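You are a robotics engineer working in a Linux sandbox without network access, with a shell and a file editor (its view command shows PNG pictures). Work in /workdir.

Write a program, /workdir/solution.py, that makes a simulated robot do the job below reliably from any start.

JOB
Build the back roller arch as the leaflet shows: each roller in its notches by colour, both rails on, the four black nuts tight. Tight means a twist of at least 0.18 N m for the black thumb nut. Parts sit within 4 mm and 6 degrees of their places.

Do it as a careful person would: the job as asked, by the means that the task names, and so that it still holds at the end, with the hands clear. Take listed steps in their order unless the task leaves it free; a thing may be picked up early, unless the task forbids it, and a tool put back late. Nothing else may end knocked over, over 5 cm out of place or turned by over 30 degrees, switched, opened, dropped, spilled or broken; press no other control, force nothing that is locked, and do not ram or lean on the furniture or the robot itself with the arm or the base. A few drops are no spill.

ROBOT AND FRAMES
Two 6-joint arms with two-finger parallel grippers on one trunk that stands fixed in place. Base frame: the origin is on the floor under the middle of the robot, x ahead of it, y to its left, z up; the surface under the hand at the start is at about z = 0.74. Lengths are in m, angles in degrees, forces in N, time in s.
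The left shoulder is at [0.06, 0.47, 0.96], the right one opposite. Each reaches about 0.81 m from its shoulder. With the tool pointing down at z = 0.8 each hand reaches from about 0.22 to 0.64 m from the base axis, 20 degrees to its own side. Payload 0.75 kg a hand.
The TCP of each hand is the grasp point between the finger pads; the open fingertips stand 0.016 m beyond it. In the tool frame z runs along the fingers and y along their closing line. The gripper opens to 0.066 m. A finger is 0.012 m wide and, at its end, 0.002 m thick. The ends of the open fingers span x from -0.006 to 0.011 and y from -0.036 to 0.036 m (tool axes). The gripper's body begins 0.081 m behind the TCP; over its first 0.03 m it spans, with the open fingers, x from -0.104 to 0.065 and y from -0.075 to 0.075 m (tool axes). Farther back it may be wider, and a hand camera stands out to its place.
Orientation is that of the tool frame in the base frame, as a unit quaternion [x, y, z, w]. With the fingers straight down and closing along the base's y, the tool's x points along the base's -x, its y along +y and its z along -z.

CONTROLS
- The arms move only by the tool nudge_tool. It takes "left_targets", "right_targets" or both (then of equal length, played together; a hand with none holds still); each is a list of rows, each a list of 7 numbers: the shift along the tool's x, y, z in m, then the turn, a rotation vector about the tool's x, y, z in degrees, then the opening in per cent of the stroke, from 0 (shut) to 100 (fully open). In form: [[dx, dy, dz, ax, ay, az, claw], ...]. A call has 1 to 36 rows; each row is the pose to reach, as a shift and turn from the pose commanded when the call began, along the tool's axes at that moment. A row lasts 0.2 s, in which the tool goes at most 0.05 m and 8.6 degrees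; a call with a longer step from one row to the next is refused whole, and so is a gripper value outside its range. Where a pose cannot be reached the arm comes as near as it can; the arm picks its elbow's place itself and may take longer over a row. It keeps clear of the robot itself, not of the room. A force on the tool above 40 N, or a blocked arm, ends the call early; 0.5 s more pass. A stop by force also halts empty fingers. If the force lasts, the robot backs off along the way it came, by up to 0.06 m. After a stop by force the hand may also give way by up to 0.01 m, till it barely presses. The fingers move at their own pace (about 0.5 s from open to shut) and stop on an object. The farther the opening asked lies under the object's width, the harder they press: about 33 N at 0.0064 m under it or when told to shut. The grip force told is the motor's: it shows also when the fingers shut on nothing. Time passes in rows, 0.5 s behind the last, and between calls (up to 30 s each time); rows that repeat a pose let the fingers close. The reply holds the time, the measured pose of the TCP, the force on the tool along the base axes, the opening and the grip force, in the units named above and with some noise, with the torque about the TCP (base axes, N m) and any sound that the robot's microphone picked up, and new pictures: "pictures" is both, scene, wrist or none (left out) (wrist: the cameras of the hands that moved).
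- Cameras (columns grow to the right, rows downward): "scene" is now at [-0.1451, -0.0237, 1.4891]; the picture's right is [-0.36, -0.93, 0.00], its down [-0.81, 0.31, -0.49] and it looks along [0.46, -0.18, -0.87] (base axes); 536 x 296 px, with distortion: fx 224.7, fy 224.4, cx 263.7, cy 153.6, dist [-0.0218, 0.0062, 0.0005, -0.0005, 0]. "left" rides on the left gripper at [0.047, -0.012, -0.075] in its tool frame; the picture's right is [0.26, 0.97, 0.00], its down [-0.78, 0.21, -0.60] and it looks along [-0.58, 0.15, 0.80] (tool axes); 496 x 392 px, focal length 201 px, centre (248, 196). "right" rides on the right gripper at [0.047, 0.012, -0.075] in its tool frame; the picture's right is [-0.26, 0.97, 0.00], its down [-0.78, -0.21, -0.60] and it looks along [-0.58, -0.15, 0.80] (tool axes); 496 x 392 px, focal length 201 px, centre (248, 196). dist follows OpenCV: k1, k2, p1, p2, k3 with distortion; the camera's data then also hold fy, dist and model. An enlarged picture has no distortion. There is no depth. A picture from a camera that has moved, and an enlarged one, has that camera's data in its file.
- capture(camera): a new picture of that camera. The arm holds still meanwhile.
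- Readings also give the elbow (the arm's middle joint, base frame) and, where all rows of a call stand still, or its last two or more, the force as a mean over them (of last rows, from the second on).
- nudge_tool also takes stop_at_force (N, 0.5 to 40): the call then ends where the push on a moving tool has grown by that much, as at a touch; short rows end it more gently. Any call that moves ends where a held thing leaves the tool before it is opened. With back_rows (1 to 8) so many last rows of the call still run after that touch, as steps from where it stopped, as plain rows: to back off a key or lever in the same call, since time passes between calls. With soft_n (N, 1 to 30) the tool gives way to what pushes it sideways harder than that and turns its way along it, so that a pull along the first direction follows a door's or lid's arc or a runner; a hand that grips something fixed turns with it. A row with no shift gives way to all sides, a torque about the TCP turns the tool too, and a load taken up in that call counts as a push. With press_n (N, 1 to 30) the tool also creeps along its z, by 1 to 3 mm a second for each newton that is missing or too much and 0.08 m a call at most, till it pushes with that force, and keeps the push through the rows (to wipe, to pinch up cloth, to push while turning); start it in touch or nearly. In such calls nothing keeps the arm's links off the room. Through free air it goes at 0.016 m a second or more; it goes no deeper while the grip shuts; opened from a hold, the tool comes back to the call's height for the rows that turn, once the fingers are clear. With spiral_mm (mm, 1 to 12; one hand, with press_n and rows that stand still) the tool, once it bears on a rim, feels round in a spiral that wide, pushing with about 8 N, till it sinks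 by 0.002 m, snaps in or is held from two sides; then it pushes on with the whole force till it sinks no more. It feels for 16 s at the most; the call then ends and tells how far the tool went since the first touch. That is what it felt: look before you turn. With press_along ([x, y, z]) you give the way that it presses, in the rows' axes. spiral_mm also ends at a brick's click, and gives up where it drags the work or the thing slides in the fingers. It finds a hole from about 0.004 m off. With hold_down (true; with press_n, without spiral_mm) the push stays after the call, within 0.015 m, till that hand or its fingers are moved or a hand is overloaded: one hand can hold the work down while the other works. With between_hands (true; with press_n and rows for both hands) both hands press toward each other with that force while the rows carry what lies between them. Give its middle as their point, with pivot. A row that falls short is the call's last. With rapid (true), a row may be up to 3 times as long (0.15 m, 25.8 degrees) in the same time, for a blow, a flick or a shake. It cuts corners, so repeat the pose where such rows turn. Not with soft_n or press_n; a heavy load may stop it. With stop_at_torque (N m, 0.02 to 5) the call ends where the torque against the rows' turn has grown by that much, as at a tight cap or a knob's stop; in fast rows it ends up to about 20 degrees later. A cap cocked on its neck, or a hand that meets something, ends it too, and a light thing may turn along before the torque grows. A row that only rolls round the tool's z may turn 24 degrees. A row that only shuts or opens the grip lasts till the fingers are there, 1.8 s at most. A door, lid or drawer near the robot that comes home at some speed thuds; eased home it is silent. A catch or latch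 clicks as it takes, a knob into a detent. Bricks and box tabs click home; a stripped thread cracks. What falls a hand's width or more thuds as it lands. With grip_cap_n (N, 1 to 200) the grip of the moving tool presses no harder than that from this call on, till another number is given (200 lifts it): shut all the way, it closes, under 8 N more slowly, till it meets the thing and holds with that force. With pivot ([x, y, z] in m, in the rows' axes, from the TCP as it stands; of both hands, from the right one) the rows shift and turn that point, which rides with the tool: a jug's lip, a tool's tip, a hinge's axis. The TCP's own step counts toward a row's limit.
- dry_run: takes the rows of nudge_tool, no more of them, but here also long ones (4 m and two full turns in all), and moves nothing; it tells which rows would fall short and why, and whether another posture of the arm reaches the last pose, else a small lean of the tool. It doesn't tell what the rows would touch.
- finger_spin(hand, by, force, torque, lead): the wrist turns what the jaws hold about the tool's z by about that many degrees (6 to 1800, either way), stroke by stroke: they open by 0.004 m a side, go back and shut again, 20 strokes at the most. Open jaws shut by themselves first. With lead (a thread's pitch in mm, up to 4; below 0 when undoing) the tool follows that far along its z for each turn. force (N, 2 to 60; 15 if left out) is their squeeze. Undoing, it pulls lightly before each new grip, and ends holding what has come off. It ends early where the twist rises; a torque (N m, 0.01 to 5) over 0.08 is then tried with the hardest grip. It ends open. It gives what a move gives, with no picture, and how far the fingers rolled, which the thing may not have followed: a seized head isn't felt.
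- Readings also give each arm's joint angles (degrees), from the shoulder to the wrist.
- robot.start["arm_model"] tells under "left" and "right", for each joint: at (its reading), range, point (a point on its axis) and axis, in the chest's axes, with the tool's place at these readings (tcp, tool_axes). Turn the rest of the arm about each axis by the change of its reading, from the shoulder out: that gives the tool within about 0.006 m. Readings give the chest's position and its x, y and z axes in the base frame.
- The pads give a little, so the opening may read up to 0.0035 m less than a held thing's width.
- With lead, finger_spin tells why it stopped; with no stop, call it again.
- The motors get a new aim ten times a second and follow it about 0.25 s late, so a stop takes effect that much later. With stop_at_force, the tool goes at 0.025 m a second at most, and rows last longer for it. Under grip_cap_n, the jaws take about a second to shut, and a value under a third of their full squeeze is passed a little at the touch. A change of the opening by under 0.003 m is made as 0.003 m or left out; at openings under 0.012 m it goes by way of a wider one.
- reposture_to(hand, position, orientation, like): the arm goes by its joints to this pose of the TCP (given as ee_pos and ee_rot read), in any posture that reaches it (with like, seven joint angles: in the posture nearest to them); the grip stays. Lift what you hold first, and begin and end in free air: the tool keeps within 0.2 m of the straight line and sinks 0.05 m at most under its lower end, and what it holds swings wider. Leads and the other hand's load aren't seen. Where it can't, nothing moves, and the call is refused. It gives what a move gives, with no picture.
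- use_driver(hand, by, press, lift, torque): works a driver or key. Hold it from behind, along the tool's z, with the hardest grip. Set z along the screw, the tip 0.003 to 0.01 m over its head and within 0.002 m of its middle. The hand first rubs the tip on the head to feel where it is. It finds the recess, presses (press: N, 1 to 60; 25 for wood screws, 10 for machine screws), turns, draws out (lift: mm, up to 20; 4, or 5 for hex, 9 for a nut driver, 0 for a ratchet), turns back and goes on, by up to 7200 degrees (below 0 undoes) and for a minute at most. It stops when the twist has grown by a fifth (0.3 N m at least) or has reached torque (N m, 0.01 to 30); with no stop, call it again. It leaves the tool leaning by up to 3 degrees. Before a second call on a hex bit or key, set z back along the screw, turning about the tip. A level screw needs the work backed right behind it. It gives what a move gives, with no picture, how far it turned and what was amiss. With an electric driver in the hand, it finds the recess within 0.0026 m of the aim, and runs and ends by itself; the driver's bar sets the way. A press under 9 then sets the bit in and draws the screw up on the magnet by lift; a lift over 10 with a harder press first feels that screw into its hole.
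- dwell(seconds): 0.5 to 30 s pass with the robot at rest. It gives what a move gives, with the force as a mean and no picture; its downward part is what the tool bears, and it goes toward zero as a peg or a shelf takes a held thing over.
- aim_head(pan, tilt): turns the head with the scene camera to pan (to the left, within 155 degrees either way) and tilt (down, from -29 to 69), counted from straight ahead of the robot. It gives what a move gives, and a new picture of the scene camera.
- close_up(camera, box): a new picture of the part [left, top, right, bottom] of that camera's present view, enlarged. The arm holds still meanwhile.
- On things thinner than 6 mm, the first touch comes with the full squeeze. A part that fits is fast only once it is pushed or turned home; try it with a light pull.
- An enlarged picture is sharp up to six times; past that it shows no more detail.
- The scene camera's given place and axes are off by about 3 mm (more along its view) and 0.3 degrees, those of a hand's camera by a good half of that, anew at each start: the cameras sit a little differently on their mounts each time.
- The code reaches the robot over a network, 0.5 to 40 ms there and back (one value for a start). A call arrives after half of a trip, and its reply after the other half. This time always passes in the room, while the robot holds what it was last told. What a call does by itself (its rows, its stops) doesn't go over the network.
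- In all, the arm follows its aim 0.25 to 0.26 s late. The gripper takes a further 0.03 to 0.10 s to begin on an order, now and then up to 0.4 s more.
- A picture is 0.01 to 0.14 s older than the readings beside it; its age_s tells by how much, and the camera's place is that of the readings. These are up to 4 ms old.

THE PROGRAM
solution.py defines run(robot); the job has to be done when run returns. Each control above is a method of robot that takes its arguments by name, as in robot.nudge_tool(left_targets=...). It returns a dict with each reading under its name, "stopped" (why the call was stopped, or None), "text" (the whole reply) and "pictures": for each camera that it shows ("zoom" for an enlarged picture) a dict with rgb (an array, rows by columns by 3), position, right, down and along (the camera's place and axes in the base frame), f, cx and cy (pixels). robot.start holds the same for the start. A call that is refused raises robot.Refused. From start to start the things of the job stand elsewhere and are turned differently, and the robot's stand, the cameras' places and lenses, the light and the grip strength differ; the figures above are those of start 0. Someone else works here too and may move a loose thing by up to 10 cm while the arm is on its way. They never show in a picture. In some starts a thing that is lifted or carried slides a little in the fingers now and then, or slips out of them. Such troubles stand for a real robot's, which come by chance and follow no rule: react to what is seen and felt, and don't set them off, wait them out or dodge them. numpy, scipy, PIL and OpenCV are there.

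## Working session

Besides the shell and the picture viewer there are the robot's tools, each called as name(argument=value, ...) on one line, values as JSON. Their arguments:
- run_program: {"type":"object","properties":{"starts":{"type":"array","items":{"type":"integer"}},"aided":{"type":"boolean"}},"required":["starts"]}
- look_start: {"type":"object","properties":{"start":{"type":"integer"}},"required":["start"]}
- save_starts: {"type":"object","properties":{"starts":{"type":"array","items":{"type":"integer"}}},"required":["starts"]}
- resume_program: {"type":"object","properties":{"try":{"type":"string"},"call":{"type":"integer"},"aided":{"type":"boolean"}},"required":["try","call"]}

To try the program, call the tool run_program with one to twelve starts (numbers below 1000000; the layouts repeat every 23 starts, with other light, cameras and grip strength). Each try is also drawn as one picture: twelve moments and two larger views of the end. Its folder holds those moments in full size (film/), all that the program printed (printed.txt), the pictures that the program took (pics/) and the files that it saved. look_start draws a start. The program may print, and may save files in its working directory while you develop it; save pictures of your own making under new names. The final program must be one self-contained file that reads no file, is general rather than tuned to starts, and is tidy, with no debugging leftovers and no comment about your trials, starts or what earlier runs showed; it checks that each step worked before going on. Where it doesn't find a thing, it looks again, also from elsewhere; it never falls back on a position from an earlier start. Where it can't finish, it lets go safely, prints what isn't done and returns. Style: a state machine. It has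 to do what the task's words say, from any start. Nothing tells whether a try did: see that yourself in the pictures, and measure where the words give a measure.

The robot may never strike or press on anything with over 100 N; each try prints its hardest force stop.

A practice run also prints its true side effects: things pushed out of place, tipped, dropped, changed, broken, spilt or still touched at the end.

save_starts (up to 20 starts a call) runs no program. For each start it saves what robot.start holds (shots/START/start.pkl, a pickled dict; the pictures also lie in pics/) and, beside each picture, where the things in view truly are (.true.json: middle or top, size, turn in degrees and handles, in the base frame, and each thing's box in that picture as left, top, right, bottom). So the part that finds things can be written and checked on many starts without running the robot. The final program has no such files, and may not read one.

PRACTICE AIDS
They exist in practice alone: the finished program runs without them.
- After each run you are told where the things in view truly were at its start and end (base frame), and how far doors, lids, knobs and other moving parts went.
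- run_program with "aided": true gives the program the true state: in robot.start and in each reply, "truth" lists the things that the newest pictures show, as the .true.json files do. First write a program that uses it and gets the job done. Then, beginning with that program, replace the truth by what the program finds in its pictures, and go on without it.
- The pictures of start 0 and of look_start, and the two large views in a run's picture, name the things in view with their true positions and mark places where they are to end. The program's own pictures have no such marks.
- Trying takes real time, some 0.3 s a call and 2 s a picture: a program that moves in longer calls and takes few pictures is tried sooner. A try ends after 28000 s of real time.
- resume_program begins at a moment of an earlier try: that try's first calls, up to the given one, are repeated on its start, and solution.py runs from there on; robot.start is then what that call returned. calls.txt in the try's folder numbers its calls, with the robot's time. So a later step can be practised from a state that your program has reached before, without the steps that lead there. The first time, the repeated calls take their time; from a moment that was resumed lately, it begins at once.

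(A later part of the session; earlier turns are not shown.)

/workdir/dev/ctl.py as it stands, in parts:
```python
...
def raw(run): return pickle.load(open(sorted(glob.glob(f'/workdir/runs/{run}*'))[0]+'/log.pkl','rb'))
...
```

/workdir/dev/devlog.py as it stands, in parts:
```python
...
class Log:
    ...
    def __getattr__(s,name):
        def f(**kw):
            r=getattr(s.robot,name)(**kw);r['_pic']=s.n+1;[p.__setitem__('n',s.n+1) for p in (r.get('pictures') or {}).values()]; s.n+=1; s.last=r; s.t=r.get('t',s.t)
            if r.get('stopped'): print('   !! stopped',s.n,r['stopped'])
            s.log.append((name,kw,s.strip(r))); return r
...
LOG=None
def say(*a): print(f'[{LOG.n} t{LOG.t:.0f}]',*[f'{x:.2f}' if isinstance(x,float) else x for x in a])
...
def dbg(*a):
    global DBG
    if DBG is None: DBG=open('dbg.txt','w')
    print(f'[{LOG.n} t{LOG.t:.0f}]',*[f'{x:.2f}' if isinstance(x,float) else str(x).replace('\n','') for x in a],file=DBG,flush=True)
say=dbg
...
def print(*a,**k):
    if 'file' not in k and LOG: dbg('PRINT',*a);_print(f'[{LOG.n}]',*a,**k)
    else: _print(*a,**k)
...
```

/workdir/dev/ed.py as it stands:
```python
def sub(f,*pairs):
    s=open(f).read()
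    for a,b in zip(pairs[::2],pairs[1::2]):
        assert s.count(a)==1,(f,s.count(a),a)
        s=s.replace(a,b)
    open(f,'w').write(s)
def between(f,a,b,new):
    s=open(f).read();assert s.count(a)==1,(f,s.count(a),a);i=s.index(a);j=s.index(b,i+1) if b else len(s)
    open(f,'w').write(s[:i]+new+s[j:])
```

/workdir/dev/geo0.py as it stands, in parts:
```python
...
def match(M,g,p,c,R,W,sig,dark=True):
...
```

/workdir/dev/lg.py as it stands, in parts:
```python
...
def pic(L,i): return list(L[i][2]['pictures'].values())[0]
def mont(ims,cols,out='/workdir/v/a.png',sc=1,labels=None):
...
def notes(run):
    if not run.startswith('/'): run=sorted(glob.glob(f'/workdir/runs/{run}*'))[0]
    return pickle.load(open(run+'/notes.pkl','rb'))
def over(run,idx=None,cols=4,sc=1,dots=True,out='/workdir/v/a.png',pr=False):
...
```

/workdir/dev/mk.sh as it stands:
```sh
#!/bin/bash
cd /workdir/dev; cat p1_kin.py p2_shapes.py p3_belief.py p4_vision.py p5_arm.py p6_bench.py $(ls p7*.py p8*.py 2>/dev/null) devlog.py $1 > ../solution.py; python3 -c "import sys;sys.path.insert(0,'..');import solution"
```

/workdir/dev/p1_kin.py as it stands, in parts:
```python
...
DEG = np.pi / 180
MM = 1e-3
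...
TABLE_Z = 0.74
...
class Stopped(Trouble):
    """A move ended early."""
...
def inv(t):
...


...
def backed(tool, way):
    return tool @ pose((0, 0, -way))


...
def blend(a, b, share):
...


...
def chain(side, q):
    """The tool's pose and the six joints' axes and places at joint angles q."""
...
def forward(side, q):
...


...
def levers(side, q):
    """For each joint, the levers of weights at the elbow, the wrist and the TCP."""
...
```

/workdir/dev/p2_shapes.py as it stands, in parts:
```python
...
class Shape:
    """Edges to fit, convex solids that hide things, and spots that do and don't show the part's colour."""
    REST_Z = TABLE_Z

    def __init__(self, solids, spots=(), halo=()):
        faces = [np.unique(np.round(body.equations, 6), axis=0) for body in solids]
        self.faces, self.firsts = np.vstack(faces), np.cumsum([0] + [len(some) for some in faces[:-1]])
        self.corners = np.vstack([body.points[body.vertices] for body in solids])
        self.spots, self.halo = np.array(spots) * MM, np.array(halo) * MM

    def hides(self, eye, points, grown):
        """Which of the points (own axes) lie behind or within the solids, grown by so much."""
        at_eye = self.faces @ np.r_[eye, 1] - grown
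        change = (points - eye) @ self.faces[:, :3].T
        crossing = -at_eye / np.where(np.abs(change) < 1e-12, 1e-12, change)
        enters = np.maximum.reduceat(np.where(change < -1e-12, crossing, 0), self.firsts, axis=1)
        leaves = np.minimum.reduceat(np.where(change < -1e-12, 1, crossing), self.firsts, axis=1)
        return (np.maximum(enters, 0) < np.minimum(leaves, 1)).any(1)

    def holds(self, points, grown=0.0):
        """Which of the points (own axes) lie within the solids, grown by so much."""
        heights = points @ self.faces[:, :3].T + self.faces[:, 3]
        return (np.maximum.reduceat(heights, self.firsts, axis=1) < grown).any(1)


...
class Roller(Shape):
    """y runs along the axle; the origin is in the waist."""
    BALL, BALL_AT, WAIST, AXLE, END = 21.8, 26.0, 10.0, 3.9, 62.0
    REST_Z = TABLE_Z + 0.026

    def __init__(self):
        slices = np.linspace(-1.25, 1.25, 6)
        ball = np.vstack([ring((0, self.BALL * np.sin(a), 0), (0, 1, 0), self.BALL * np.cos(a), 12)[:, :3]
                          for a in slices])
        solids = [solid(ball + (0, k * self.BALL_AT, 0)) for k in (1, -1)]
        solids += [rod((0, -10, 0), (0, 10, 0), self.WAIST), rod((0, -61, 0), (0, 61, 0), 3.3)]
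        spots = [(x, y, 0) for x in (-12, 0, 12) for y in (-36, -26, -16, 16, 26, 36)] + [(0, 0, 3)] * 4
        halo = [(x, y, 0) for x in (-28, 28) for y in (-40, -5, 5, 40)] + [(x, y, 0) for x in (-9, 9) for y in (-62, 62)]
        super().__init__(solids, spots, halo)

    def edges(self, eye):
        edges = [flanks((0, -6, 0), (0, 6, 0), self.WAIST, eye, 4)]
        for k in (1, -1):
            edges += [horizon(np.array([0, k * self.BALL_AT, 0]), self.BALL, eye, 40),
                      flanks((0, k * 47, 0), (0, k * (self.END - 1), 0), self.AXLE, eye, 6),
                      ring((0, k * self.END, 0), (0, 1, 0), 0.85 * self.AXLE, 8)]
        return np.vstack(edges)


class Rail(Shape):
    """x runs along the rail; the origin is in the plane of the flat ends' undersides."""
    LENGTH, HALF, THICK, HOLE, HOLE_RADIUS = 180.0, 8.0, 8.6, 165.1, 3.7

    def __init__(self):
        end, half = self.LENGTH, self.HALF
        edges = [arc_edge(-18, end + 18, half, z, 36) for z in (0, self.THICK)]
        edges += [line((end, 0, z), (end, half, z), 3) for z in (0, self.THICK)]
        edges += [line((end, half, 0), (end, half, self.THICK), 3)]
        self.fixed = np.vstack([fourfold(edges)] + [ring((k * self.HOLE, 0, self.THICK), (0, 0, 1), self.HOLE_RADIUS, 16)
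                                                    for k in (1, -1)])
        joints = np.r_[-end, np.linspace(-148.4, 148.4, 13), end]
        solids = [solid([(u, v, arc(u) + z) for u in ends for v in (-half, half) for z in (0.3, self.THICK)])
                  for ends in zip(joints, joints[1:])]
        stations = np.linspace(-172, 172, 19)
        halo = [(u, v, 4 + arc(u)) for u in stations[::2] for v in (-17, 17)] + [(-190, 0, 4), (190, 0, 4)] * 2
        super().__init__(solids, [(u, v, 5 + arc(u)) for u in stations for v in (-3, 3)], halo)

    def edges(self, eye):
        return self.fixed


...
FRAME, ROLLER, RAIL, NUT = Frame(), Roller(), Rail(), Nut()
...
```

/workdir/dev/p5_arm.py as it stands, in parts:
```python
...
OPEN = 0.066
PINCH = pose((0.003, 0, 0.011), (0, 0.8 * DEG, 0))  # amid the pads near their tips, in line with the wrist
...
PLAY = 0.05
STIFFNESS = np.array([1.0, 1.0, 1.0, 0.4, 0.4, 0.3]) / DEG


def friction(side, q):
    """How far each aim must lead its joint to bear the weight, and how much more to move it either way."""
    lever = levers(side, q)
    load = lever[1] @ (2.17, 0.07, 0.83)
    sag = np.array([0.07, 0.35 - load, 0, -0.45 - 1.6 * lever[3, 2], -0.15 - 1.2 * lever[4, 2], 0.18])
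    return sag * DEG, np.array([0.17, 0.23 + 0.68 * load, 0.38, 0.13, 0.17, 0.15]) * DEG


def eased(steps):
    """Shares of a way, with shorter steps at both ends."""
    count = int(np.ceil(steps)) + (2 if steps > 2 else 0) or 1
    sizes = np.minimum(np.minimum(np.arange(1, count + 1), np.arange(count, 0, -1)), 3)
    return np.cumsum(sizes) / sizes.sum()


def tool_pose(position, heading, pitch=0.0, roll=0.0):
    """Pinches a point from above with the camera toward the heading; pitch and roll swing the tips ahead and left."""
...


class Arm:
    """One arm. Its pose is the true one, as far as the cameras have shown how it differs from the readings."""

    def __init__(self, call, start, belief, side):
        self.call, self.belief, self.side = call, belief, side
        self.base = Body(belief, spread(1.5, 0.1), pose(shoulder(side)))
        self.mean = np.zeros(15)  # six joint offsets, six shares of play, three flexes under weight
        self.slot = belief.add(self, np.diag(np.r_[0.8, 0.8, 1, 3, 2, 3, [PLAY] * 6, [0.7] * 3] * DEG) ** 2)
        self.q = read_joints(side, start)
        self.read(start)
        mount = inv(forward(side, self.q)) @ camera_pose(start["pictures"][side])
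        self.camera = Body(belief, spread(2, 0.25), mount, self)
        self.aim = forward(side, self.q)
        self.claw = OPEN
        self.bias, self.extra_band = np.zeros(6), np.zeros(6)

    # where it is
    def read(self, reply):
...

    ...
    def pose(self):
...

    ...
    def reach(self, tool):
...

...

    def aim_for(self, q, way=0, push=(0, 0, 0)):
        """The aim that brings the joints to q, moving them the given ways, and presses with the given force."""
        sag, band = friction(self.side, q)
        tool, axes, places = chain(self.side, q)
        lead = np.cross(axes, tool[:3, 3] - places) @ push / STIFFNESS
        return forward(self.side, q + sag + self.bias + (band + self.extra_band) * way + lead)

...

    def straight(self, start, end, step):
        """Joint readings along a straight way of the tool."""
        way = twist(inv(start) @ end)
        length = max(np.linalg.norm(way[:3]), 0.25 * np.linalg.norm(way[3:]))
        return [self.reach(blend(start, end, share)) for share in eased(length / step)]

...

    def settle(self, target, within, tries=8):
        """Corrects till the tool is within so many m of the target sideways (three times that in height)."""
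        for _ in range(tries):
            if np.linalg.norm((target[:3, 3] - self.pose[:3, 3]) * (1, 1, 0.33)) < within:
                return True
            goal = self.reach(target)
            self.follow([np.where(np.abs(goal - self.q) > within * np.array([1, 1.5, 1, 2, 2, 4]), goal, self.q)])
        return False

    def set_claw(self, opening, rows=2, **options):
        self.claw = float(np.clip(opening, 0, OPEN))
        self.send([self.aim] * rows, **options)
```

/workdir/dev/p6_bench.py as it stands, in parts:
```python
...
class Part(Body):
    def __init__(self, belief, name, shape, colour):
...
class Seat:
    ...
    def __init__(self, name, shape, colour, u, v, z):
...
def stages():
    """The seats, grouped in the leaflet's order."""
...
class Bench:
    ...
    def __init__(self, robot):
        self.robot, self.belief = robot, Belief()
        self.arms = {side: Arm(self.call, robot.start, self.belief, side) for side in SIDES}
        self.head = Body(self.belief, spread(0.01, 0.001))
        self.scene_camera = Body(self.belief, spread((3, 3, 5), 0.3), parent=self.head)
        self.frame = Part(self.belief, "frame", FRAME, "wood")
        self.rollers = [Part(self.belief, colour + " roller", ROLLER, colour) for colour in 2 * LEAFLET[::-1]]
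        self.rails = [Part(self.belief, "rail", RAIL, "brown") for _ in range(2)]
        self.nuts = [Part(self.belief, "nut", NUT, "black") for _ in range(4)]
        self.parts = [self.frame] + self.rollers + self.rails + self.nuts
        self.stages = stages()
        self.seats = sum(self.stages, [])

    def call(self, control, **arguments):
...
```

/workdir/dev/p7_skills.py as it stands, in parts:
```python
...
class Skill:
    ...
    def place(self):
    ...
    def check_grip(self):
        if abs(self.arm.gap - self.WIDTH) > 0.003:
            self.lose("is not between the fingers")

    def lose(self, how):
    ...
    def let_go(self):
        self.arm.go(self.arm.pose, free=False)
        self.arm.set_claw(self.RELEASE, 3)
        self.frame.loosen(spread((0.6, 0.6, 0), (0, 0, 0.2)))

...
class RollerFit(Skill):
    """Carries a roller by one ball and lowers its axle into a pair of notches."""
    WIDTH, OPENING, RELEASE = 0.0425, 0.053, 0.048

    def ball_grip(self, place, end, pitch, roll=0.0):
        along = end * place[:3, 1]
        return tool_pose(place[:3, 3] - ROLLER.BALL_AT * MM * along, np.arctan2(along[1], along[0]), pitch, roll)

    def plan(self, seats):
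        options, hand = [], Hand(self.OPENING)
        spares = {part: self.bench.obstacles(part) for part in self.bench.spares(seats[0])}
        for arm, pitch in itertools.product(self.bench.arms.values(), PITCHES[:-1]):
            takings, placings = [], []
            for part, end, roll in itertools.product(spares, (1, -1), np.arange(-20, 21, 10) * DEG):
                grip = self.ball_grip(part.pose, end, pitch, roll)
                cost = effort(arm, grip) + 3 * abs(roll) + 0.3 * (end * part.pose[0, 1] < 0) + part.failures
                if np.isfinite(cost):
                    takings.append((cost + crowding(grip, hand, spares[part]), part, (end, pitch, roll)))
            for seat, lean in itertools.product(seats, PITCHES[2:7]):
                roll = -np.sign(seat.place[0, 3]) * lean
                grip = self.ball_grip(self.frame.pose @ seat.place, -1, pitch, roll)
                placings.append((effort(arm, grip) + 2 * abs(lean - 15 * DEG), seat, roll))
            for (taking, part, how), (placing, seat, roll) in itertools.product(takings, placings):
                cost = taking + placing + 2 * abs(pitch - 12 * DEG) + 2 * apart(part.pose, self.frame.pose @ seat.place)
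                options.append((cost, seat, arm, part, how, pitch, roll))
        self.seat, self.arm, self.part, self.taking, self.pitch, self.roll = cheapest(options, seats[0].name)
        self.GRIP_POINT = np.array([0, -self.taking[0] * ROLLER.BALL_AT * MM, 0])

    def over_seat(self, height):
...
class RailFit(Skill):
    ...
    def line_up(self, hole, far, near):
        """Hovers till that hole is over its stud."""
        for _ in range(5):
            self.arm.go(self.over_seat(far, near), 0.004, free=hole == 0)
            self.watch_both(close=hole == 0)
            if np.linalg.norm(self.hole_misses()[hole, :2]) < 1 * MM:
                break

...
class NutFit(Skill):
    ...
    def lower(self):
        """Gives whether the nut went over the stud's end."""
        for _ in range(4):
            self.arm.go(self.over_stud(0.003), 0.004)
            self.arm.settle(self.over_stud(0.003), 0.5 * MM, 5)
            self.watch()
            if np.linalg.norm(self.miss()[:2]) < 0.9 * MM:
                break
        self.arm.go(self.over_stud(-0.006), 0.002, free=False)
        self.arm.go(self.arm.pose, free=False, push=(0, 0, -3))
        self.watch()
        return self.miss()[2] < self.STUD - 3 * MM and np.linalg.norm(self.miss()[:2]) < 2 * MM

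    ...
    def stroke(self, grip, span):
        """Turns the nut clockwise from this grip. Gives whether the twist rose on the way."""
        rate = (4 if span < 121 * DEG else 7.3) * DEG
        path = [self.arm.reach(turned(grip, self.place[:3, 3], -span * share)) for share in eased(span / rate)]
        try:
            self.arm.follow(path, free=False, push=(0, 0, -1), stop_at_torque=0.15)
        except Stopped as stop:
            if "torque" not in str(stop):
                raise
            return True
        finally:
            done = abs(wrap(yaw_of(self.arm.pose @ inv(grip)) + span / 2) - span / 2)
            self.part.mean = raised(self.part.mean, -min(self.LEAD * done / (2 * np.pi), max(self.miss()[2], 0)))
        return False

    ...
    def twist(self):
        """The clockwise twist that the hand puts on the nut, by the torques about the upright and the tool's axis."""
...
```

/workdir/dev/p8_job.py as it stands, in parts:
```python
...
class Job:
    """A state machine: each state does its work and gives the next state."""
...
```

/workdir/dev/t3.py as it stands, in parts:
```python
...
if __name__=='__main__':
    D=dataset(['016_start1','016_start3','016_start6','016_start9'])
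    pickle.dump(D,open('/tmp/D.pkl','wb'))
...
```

```bash
cd /workdir/dev; cat > q.py <<'E'
from ctl import *
import re,collections
C=collections.Counter()
for run in ['016_start1','016_start3','016_start9','017_start1','017_start3','017_start6','017_start9']:
    for name,kw,r in raw(run):
        for l in r.get('text','').split('\n'):
            k=re.sub(r'-?\d+\.?\d*','#',l)
            if not re.match(r'(left|right)_|t:|chest|head pan',k): C[k[:170]]+=1
for k,v in C.most_common(25): print(v,k)
print([k for k in r.keys()])
E
python3 q.py
python3 - <<'E'
from ed import *
f='p5_arm.py'
between(f,'def friction(side, q):','def eased(steps):','''def friction(side, q):
    """How far each aim must lead its joint to bear the weight, and how much more to move it either way."""
    lever = levers(side, q)
    load = np.array([0, lever[1] @ (0.55, 1.8, 0.35), lever[2] @ (0, 0.7, 0.7), 2.5 * lever[3, 2], lever[4, 2], 0])
    return -load * DEG, np.array([0.14, 0.19 + 0.54 * abs(load[1]), 0.38, 0.12, 0.15, 0.11]) * DEG


''')
sub(f,'''STIFFNESS = np.array([1.0, 1.0, 1.0, 0.4, 0.4, 0.3]) / DEG
''','''STIFFNESS = np.array([1.0, 1.0, 1.0, 0.4, 0.4, 0.3]) / DEG
IN_PLANE = np.array([False, True, True, False, True, False])  # the joints that move the tool in the arm's own plane
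''',
'''    def __init__(self, call, start, belief, side):
        self.call, self.belief, self.side = call, belief, side
''','''    def __init__(self, bench, side):
        self.bench, self.belief, self.side = bench, bench.belief, side
        start, belief = bench.robot.start, bench.belief
''',
'''        self.aim = forward(side, self.q)
        self.claw = OPEN
        self.bias, self.extra_band = np.zeros(6), np.zeros(6)
''','''        self.aim, self.aim_known = forward(side, self.q), False
        self.claw, self.load = OPEN, 0.0
''')
between(f,'    def aim_for(self','    def straight(self','''    def aim_for(self, q, way=0, press=0.0):
        """The aim that brings the joints to q, moving them the given ways, and presses down with the given force."""
        sag, band = friction(self.side, q)
        lead = levers(self.side, q)[:, 2] * (press - self.load) / STIFFNESS
        return forward(self.side, q + sag + band * way + lead)

    def fix_aim(self):
        """Commands the present pose outright, since rows count from a command that isn't told."""
        aim = self.aim_for(self.q)
        try:
            self.bench.call("reposture_to", hand=self.side, position=aim[:3, 3].tolist(),
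                            orientation=Rotation.from_matrix(aim[:3, :3]).as_quat().tolist(),
                            like=np.insert(self.q / DEG, 2, 0).tolist())
            self.aim, self.aim_known = aim, True
        except self.bench.robot.Refused as refusal:
            say('REFUSED', refusal)

    def send(self, aims, **options):
        """Plays these aims, putting in more rows where a step is too long."""
        if not self.aim_known:
            self.fix_aim()
        filled = [self.aim]
        for aim in aims:
            last = filled[-1]
            step = twist(inv(last) @ aim)
            count = int(max(np.linalg.norm(step[:3]) / 0.045, np.linalg.norm(step[3:]) / (8.3 * DEG))) + 1
            filled += [blend(last, aim, (k + 1) / count) for k in range(count)]
        for first in range(1, len(filled), 36):
            back, self.aim = inv(self.aim), filled[first:first + 36][-1]
            rows = [[*np.round(twist(back @ aim) / [1, 1, 1, DEG, DEG, DEG], 7).tolist(), 100 * self.claw / OPEN]
                    for aim in filled[first:first + 36]]
            reply = self.bench.call("nudge_tool", pictures="none", **{self.side + "_targets": rows}, **options)
            if reply["stopped"]:
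                self.aim, self.aim_known = forward(self.side, self.q), False
                raise Stopped(reply["stopped"])

    def follow(self, path, press=0.0, **options):
        """Takes the joints along a path, lets them come to rest and eases off."""
        ways = np.clip(np.diff([self.q] + list(path), axis=0) * len(path) / (0.04 * DEG), -1, 1)
        aims = [self.aim_for(q, way) for q, way in zip(path, ways)]
        self.send(aims + [self.aim_for(path[-1], way, press) for way in (ways[-1], ways[-1], 0)], **options)

''')
between(f,'    def settle(self','    def set_claw(self','''    def settle(self, target, within, tries=4):
        """Corrects till the tool is within so many m of the target sideways (three times that in height)."""
        goal = self.reach(target)
        tool, axes, places = chain(self.side, goal)
        slopes = np.cross(axes, (tool @ PINCH)[:3, 3] - places) * (1, 1, 0.33)
        for _ in range(tries):
            miss = goal - self.q
            if np.linalg.norm(miss @ slopes) < within:
                break
            off = [np.linalg.norm(miss * group @ slopes) > 0.5 * within for group in (IN_PLANE, ~IN_PLANE)]
            ways = np.sign(miss) * np.where(IN_PLANE, *off)
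            self.send([self.aim_for(np.where(ways, goal, self.q), k * ways) for k in (-1, -1, 1, 1, 1, 0)])
        else:
            self.aim_known = np.linalg.norm((goal - self.q) @ slopes) < 3 * MM

''')
sub(f,'''        self.claw = float(np.clip(opening, 0, OPEN))
        self.send([self.aim] * rows, **options)''','''        self.claw = float(np.clip(opening, 0, OPEN))
        if not self.aim_known:
            self.fix_aim()
        self.send([self.aim] * rows, **options)''')
sub('p6_bench.py','Arm(self.call, robot.start, self.belief, side)','Arm(self, side)')
s=open('p7_skills.py').read()
s=s.replace(', free=False, push=(0, 0, -3)',', press=3').replace(', free=False, push=(0, 0, -1)',', press=1').replace(', free=False','').replace(', free=hole == 0','')
open('p7_skills.py','w').write(s)
E
grep -n "free\b\|push" p7_skills.py
```

```text
1798 left joints allow a turn about the tool's z of: [#, #]
1696 right joints allow a turn about the tool's z of: [#, #]
1191 taken
309 # times; it has an f, cx and cy of its own
10 stopped in row # (left hand): the torque grew by the amount asked; the commanded pose is now the measured one
7 stopped in row # (right hand): the torque grew by the amount asked; the commanded pose is now the measured one
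2 stopped in row # (right hand): the held thing left the tool; the commanded pose is now the measured one
2 stopped in row # (left hand): the held thing left the tool; the commanded pose is now the measured one
1 left hand out of reach, approached as far as the arm can: row # (row #: the arm is stretched; short by # m and # degrees)
['stopped', 'text', '3.24 times; it has an f, cx and cy of its own', 'pictures', '_pic']
128:        free = np.all([(clearance(*placed(share)) >= least).all(1) for share in (0.25, 0.5, 0.75, 1)], axis=0)
134:        best = np.argmin(np.where(free, costs, np.inf))
```

```bash
cd /workdir/dev; python3 - <<'E'
from ed import *
sub('p5_arm.py','''            if reply["stopped"]:
''','''            self.aim_known &= "out of reach" not in reply["text"]
            if reply["stopped"]:
''','self.claw, self.load = OPEN, 0.0','self.claw = OPEN',
'''        lead = levers(self.side, q)[:, 2] * (press - self.load) / STIFFNESS
''','''        load = sum(part.shape.WEIGHT for part in self.bench.parts if part.parent is self)
        lead = levers(self.side, q)[:, 2] * (press - load) / STIFFNESS
''')
sub('p2_shapes.py','    REST_Z = TABLE_Z\n\n    def __init__(self, solids','    REST_Z, WEIGHT = TABLE_Z, 0.0\n\n    def __init__(self, solids',
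'    REST_Z = TABLE_Z + 0.026\n','    REST_Z, WEIGHT = TABLE_Z + 0.026, 0.4\n',
'''165.1, 3.7

''','''165.1, 3.7
    WEIGHT = 0.3

''')
sub('p7_skills.py','''    WIDTH, OPENING, RELEASE = 0.0425, 0.053, 0.048
''','''    WIDTH, OPENING, RELEASE = 0.026, 0.040, 0.037
    GRIP_POINT = np.zeros(3)
''','''        return tool_pose(place[:3, 3] - ROLLER.BALL_AT * MM * along, np.arctan2(along[1], along[0]), pitch, roll)
''','''        return backed(tool_pose(place[:3, 3], np.arctan2(along[1], along[0]), pitch, roll), -0.004)
''','''        self.GRIP_POINT = np.array([0, -self.taking[0] * ROLLER.BALL_AT * MM, 0])
''','','if abs(self.arm.gap - self.WIDTH) > 0.003:\n            self.lose("is not between','if abs(self.arm.gap - self.WIDTH) > 0.003 + 0.005 * (self.part.shape is ROLLER):\n            self.lose("is not between',
'PITCHES[2:7]):\n                roll','PITCHES[:7]):\n                roll','abs(lean - 15 * DEG)','abs(lean - 10 * DEG)','0.3 * (end * part.pose[0, 1] < 0)','1.5 * (end * part.pose[0, 1] < 0)','2 * abs(pitch - 12 * DEG)','2 * abs(pitch - 5 * DEG)')
sub('devlog.py',"if r.get('stopped'): print(","if r.get('stopped'): dbg(")
E
cat > e_rol.py <<'E'

def main(robot):
    job=Job(robot);del job.bench.stages[3:]
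    job.PATIENCE=5
    job.run();print('t',LOG.t)
E
./mk.sh e_rol.py
```

```text
(no output)
```

run_program(starts=[1,6,9])

```text
start 1: the program ran to its end; ended at 319 s after 158 calls; force stops 0; side effects: none; picture: runs/019_start1/film.png
truly, at the start (base frame, m): roller frame middle [0.574, -0.106, 0.771], turned -89.0 degrees; beige roller middle [0.364, -0.069, 0.768], turned -90.0 degrees; teal roller middle [0.365, -0.237, 0.768], turned -90.0 degrees; black roller middle [0.363, 0.043, 0.768], turned -90.0 degrees; black roller middle [0.364, -0.181, 0.768], turned -90.0 degrees; teal roller middle [0.363, -0.013, 0.768], turned -90.0 degrees; beige roller middle [0.364, -0.125, 0.768], turned -90.0 degrees; curved keeper rail middle [0.513, 0.114, 0.765], turned 3.0 degrees; curved keeper rail middle [0.494, -0.358, 0.765], turned -13.0 degrees; black thumb nut middle [0.484, 0.171, 0.747], turned 135.0 degrees; black thumb nut middle [0.628, 0.167, 0.747], turned 179.0 degrees; black thumb nut middle [0.433, -0.444, 0.747], turned 111.0 degrees; black thumb nut middle [0.63, -0.45, 0.747], turned 137.0 degrees; ribbed roller rest middle [0.364, -0.097, 0.745], turned -90.0 degrees; green plug middle [0.405, -0.518, 0.747], turned -90.0 degrees; orange plug middle [0.44, -0.518, 0.747], turned -90.0 degrees
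truly, at the end (base frame, m): roller frame middle [0.51, -0.106, 0.771], turned -90.0 degrees; beige roller middle [0.512, 0.013, 0.767], turned -90.0 degrees; teal roller middle [0.509, -0.178, 0.784], turned -90.0 degrees; black roller middle [0.511, -0.082, 0.793], turned -89.0 degrees; black roller middle [0.51, -0.13, 0.793], turned -90.0 degrees; teal roller middle [0.509, -0.034, 0.785], turned -90.0 degrees; beige roller middle [0.51, -0.227, 0.767], turned -90.0 degrees; curved keeper rail middle [0.513, 0.114, 0.765], turned 3.0 degrees; curved keeper rail middle [0.494, -0.358, 0.765], turned -13.0 degrees; black thumb nut middle [0.484, 0.171, 0.747], turned 135.0 degrees; black thumb nut middle [0.628, 0.167, 0.747], turned 179.0 degrees; black thumb nut middle [0.433, -0.444, 0.747], turned 111.0 degrees; black thumb nut middle [0.63, -0.45, 0.747], turned 137.0 degrees; blue plug middle [0.335, -0.518, 0.747], turned -90.0 degrees; yellow plug middle [0.37, -0.518, 0.747], turned -90.0 degrees; green plug middle [0.405, -0.518, 0.747], turned -90.0 degrees
[158] Not done: far rail, near rail, far left nut, far right nut, near left nut, near right nut
[158] t 319.1

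start 6: the program ran to its end; ended at 337 s after 166 calls; force stops 0; side effects: none; picture: runs/019_start6/film.png
truly, at the start (base frame, m): roller frame middle [0.568, -0.009, 0.771], turned -93.0 degrees; beige roller middle [0.39, 0.016, 0.768], turned -88.0 degrees; teal roller middle [0.394, -0.152, 0.768], turned -88.0 degrees; black roller middle [0.386, 0.128, 0.768], turned -88.0 degrees; black roller middle [0.393, -0.096, 0.768], turned -88.0 degrees; teal roller middle [0.388, 0.072, 0.768], turned -88.0 degrees; beige roller middle [0.391, -0.04, 0.768], turned -88.0 degrees; curved keeper rail middle [0.505, 0.2, 0.765], turned 0.0 degrees; curved keeper rail middle [0.522, -0.265, 0.765], turned -6.0 degrees; black thumb nut middle [0.399, 0.241, 0.747], turned 17.0 degrees; black thumb nut middle [0.589, 0.246, 0.747], turned -9.0 degrees; black thumb nut middle [0.381, -0.343, 0.747], turned 27.0 degrees; black thumb nut middle [0.497, -0.34, 0.747], turned 64.0 degrees; ribbed roller rest middle [0.39, -0.012, 0.745], turned -88.0 degrees; yellow plug middle [0.37, -0.418, 0.747], turned -90.0 degrees; green plug middle [0.405, -0.418, 0.747], turned -90.0 degrees
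truly, at the end (base frame, m): roller frame middle [0.539, -0.019, 0.771], turned -90.0 degrees; beige roller middle [0.537, 0.101, 0.767], turned -90.0 degrees; teal roller middle [0.541, -0.09, 0.784], turned -89.0 degrees; black roller middle [0.54, 0.005, 0.793], turned -90.0 degrees; black roller middle [0.54, -0.042, 0.793], turned -90.0 degrees; teal roller middle [0.538, 0.053, 0.784], turned -90.0 degrees; beige roller middle [0.54, -0.139, 0.767], turned -89.0 degrees; curved keeper rail middle [0.505, 0.2, 0.765], turned 0.0 degrees; curved keeper rail middle [0.522, -0.265, 0.765], turned -6.0 degrees; black thumb nut middle [0.399, 0.241, 0.747], turned 17.0 degrees; black thumb nut middle [0.589, 0.246, 0.747], turned -9.0 degrees; black thumb nut middle [0.381, -0.343, 0.747], turned 27.0 degrees; black thumb nut middle [0.497, -0.34, 0.747], turned 64.0 degrees; blue plug middle [0.335, -0.418, 0.747], turned -90.0 degrees; yellow plug middle [0.37, -0.418, 0.747], turned -90.0 degrees; green plug middle [0.405, -0.418, 0.747], turned -90.0 degrees
[166] Not done: far rail, near rail, far left nut, far right nut, near left nut, near right nut
[166] t 337.3

start 9: the program ran to its end; ended at 273 s after 129 calls; force stops 0; side effects: none; picture: runs/019_start9/film.png
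truly, at the start (base frame, m): roller frame middle [0.617, -0.132, 0.771], turned -90.0 degrees; beige roller middle [0.434, -0.074, 0.768], turned -87.0 degrees; teal roller middle [0.443, -0.242, 0.768], turned -87.0 degrees; black roller middle [0.428, 0.037, 0.768], turned -87.0 degrees; black roller middle [0.44, -0.186, 0.768], turned -87.0 degrees; teal roller middle [0.431, -0.018, 0.768], turned -87.0 degrees; beige roller middle [0.437, -0.13, 0.768], turned -87.0 degrees; curved keeper rail middle [0.561, 0.112, 0.765], turned 1.0 degrees; curved keeper rail middle [0.549, -0.341, 0.765], turned 1.0 degrees; black thumb nut middle [0.488, 0.16, 0.747], turned -107.0 degrees; black thumb nut middle [0.562, 0.164, 0.747], turned 110.0 degrees; black thumb nut middle [0.481, -0.395, 0.747], turned 151.0 degrees; black thumb nut middle [0.651, -0.398, 0.747], turned 140.0 degrees; ribbed roller rest middle [0.436, -0.102, 0.745], turned -87.0 degrees; blue plug middle [0.385, -0.518, 0.747], turned -90.0 degrees; yellow plug middle [0.42, -0.518, 0.747], turned -90.0 degrees
truly, at the end (base frame, m): roller frame middle [0.572, -0.111, 0.771], turned -88.0 degrees; beige roller middle [0.434, -0.074, 0.768], turned -87.0 degrees; teal roller middle [0.443, -0.242, 0.768], turned -87.0 degrees; black roller middle [0.571, -0.083, 0.799], turned -79.0 degrees; black roller middle [0.574, -0.134, 0.793], turned -88.0 degrees; teal roller middle [0.433, -0.018, 0.768], turned -87.0 degrees; beige roller middle [0.437, -0.13, 0.768], turned -87.0 degrees; curved keeper rail middle [0.561, 0.112, 0.765], turned 1.0 degrees; curved keeper rail middle [0.549, -0.341, 0.765], turned 1.0 degrees; black thumb nut middle [0.488, 0.16, 0.747], turned -107.0 degrees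; black thumb nut middle [0.562, 0.164, 0.747], turned 110.0 degrees; black thumb nut middle [0.481, -0.395, 0.747], turned 151.0 degrees; black thumb nut middle [0.651, -0.398, 0.747], turned 140.0 degrees; blue plug middle [0.385, -0.518, 0.747], turned -90.0 degrees; yellow plug middle [0.42, -0.518, 0.747], turned -90.0 degrees; green plug middle [0.455, -0.518, 0.747], turned -90.0 degrees
[66] Trouble: a pose is out of reach
[85] Trouble: a pose is out of reach
[108] Trouble: a pose is out of reach
[118] Trouble: the black roller is not where it was
[127] Trouble: the black roller is not where it was
[129] Not done: left black roller, left teal roller, right teal roller, left beige roller, right beige roller, far rail, near rail, far left nut, far right nut, near left nut, near right nut
[129] t 273.1
```

```bash
cd /workdir/runs; for s in 1 9; do grep -v "Skill.sight\|look_from\|FrameShift" 019_start$s/dbg.txt | sed 's/Skill.follow_held/fh/; s/RollerFit.//; s/  */ /g' | cut -c1-150 | sed -n '3,27p'; echo; done; cd ../dev; python3 -c "
from lg import *
L=load('019_start1');c=[i for i,e in enumerate(L) if e[0]=='capture'];print(c[:24])
over('019_start1',c[7:13],cols=3)"
```

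```text
[22 t51] plan right black roller right 5.00 10.00 0.00
[29 t65] Skill.pick black roller right 22.40 [ 358.97 -180.38 767.3 ]
[31 t68] fh [0.83 0.78] in hand [-0.27 -0.1 -4.77] d [-0.2 0. 1.1 -1.2 -0.2 0.1] miss [-51.7 144.9 34.4 -51.8 144.9 34.2]
[33 t73] fh [0.84 0.81] in hand [-1.08 -0.17 -4.6 ] d [-0. -0.4 -0.5 0.1 -0.1 -0. ] miss [-0.9 -1.3 56. -1.1 -1.3 56.4]
[36 t78] fh [0.86 0.79] in hand [-1.21 -0.18 -4.45] d [-0. -0.1 -0.2 0.1 0. 0.1] miss [ 0.3 -0.4 19.9 0.4 -0.4 20. ]
[38 t81] fh [0.85 0.76] in hand [-1.16 -0.19 -4.34] d [-0. 0. -0.1 0. -0. -0. ] miss [ 0.4 -0.7 2.4 -0.1 -0.7 2.6]
[43 t88] SEATED right black roller [0.85 0.69] [-0.1 -0.5 -0.7 -0.1 -0. -0.7]
[43 t88] plan left black roller right 20.00 -10.00 0.00
[50 t101] Skill.pick black roller right 23.00 [357.37 43.9 768.87]
[52 t104] fh [0.76 0.91] in hand [ 0.18 -0.15 -2.73] d [-0.2 -0.7 -1.2 -5.5 -0.3 -0.1] miss [125. 146. 28.8 125.6 146.5 39. ]
[54 t108] fh [0.8 0.83] in hand [ 0.24 -0.15 -2.78] d [-0. 0. -0.1 0.2 -0. 0. ] miss [ 0.7 -0.7 56.8 0.8 -0.7 56.7]
[56 t111] fh [0.82 0.86] in hand [ 0.27 -0.15 -2.79] d [-0. 0. 0. 0. -0. -0.] miss [ 0.4 0.1 20.5 0.3 0.1 20.7]
[58 t114] fh [0.83 0.85] in hand [ 0.27 -0.95 -1.45] d [-0.8 -0.4 -1.3 2.2 -1.3 -1.6] miss [ 0.6 -0.8 2. -3.3 -0.7 -1.6]
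[63 t121] SEATED left black roller [0.79 0.66] [-0.7 -1.5 -0.5 0. -0. -0.4]
[63 t121] plan right teal roller right 5.00 10.00 0.00
[70 t136] Skill.pick teal roller right 21.80 [ 359.62 -236.07 768.77]
[72 t139] fh [0.8 0.85] in hand [-0.49 -0.09 -3. ] d [-0.1 -0.8 -1. 0.7 -0.2 -0.3] miss [-58.7 143.8 43.5 -58.8 143.8 42.3]
[74 t143] fh [0.81 0.88] in hand [-0.65 -0.08 -2.92] d [ 0. -0.2 -0.2 0.1 0. 0. ] miss [ 0.5 0.7 56.2 0.1 0.7 55.7]
[76 t147] fh [0.81 0.86] in hand [-0.67 -0.1 -2.97] d [-0. -0. -0. 0.1 -0. -0. ] miss [-0.2 -0.4 21.1 -0.1 -0.4 21.1]
[78 t150] fh [0.82 0.86] in hand [-0.54 -0.12 -3.11] d [-0. 0.2 0.1 0. -0. -0. ] miss [ 0.5 -0.1 2.7 0.2 -0.1 2.8]
[83 t157] SEATED right teal roller [0.8 0.84] [ 0.2 0.4 0.7 0. -0. 0. ]
[83 t157] plan left teal roller left 10.00 -30.00 0.00
[94 t184] Skill.pick teal roller left 21.60 [356.91 -12.87 770.45]
[96 t186] fh [0.78 0.82] in hand [-0.36 -0.01 -3.55] d [-0.5 -0.8 -1. -0.5 -0. -0.1] miss [ 21.3 147. 45.5 21.7 147. 44.7]
[98 t192] fh [0.82 0.88] in hand [ 0.27 0.01 -4.07] d [ 0. -0.1 -0.7 1.1 0.1 0.1] miss [ 2.1 -2.4 56.6 2. -2.4 55.6]

[25 t56] plan right black roller right 10.00 10.00 0.00
[36 t78] Skill.pick black roller right 21.40 [ 437.23 -185.18 767.72]
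[38 t81] fh [0.76 0.83] in hand [ 1.18 0.05 -4.01] d [ 0.1 -0.1 -0. 1.6 0.1 -0.2] miss [-47.5 136. 37.4 -47.1 136.1 34.2]
[40 t86] fh [0.82 0.81] in hand [ 0.77 -0.07 -4.21] d [-0.1 -0.1 -0.1 -0.1 -0.1 -0. ] miss [-1.6 -0.6 57.1 -1.5 -0.6 57.5]
[46 t96] fh [0.84 0.81] in hand [ 0.15 -0.14 -3.81] d [-0.1 -0.6 -0.4 -0.6 -0.1 0.2] miss [-1.1 -0. 21.5 -0.7 -0. 22.6]
[48 t99] fh [0.87 0.72] in hand [ 0.09 -0.15 -3.84] d [-0. -0. -0. -0. -0. -0.] miss [ 0.3 -1.3 4.3 0.3 -1.3 5.2]
[53 t107] SEATED right black roller [0.82 0.76] [ 0.1 -1.7 -2.5 -2.8 0. -0.8]
[53 t107] plan left black roller right 30.00 -5.00 0.00
[64 t127] Skill.pick black roller right 24.20 [426.01 38.07 767.6 ]
[66 t129] fh [0.69 0.85] in hand [ 1.11 -0.48 -2.79] d [ -0.6 0.5 1.7 -12.5 -0.1 -0.7] miss [127.9 139.4 26.8 128.5 141.7 49.2]
[66 t129] PRINT Trouble: a pose is out of reach
[73 t141] plan left black roller right 30.00 -5.00 0.00
[83 t165] Skill.pick black roller right 23.80 [425.88 38.48 767.63]
[85 t168] fh [0.65 0.9 ] in hand [ 0.9 -0.33 -2.47] d [ -0.3 -1.4 2.8 -15.7 1. 0. ] miss [129.6 137.8 24.4 133.4 141.7 53.4]
[85 t168] PRINT Trouble: a pose is out of reach
[92 t180] plan left black roller right 35.00 -10.00 0.00
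[104 t208] Skill.pick black roller right 26.20 [442.45 38.53 767.7 ]
[106 t211] fh [0.69 0.66] in hand [ 3.41 -0.14 1.42] d [-0.2 -1.4 -3.3 -5. 0. 0.6] miss [130.1 121.8 32.8 130.7 122.1 41.2]
[108 t215] fh [0.8 0.81] in hand [ 0.76 -0.24 -4. ] d [ -0. 0.6 6. -15.5 -0.5 0.4] miss [-2.5 -1.4 50.8 3.1 2.7 80.2]
[108 t215] PRINT Trouble: a pose is out of reach
[115 t227] plan left black roller right 35.00 -10.00 0.00
[118 t240] PRINT Trouble: the black roller is not where it was
[124 t251] plan left black roller right 35.00 -10.00 0.00
[127 t264] PRINT Trouble: the black roller is not where it was
[129 t273] PRINT Not done: left black roller, left teal roller, right teal roller, left beige roller, right beige roller, far rail, near rail, far lef

[10, 12, 14, 17, 22, 24, 26, 28, 31, 33, 36, 38, 43, 45, 47, 49, 52, 54, 56, 58, 63, 65, 67, 69]
```

View /workdir/v/a.png

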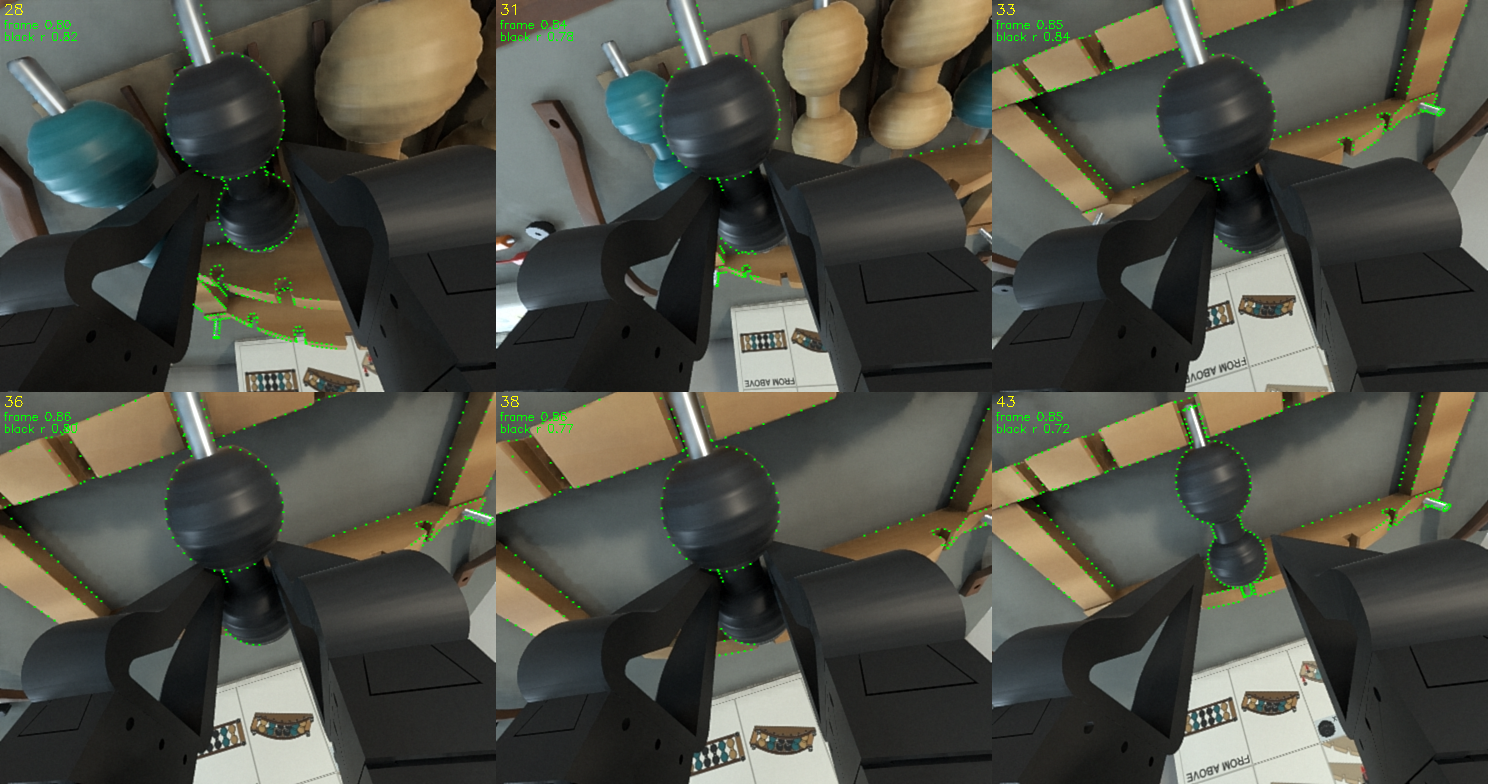

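```bash
cd /workdir/dev; python3 -c "
from lg import *
L=load('017_start3');N=notes('017_start3')
z=[i for i,e in enumerate(L) if e[0]=='close_up' and e[1]['camera']!='scene' and i>380][:2]
ims=[pic(L,i)['rgb'] for i in z]
ims=[np.clip((i/255.)**0.55*255,0,255).astype(np.uint8) for i in ims]
f=cv2.imread(sorted(glob.glob('/workdir/runs/017_start3/film/*'))[-1]);print(f.shape,sorted(glob.glob('/workdir/runs/017_start3/film/*'))[-3:])
mont(ims,2)
"; grep -h "does not lie" ../runs/017*/dbg.txt ../runs/016*/dbg.txt;  grep -l "does not lie" ../runs/01[67]*/dbg.txt
```

```text
(400, 640, 3) ['/workdir/runs/017_start3/film/09_1497s.png', '/workdir/runs/017_start3/film/10_1857s.png', '/workdir/runs/017_start3/film/11_2278s.png']
[250 t447] PRINT Trouble: the rail does not lie on its wall
[357 t558] PRINT Trouble: the rail does not lie on its wall
../runs/017_start1/dbg.txt
../runs/017_start3/dbg.txt
```

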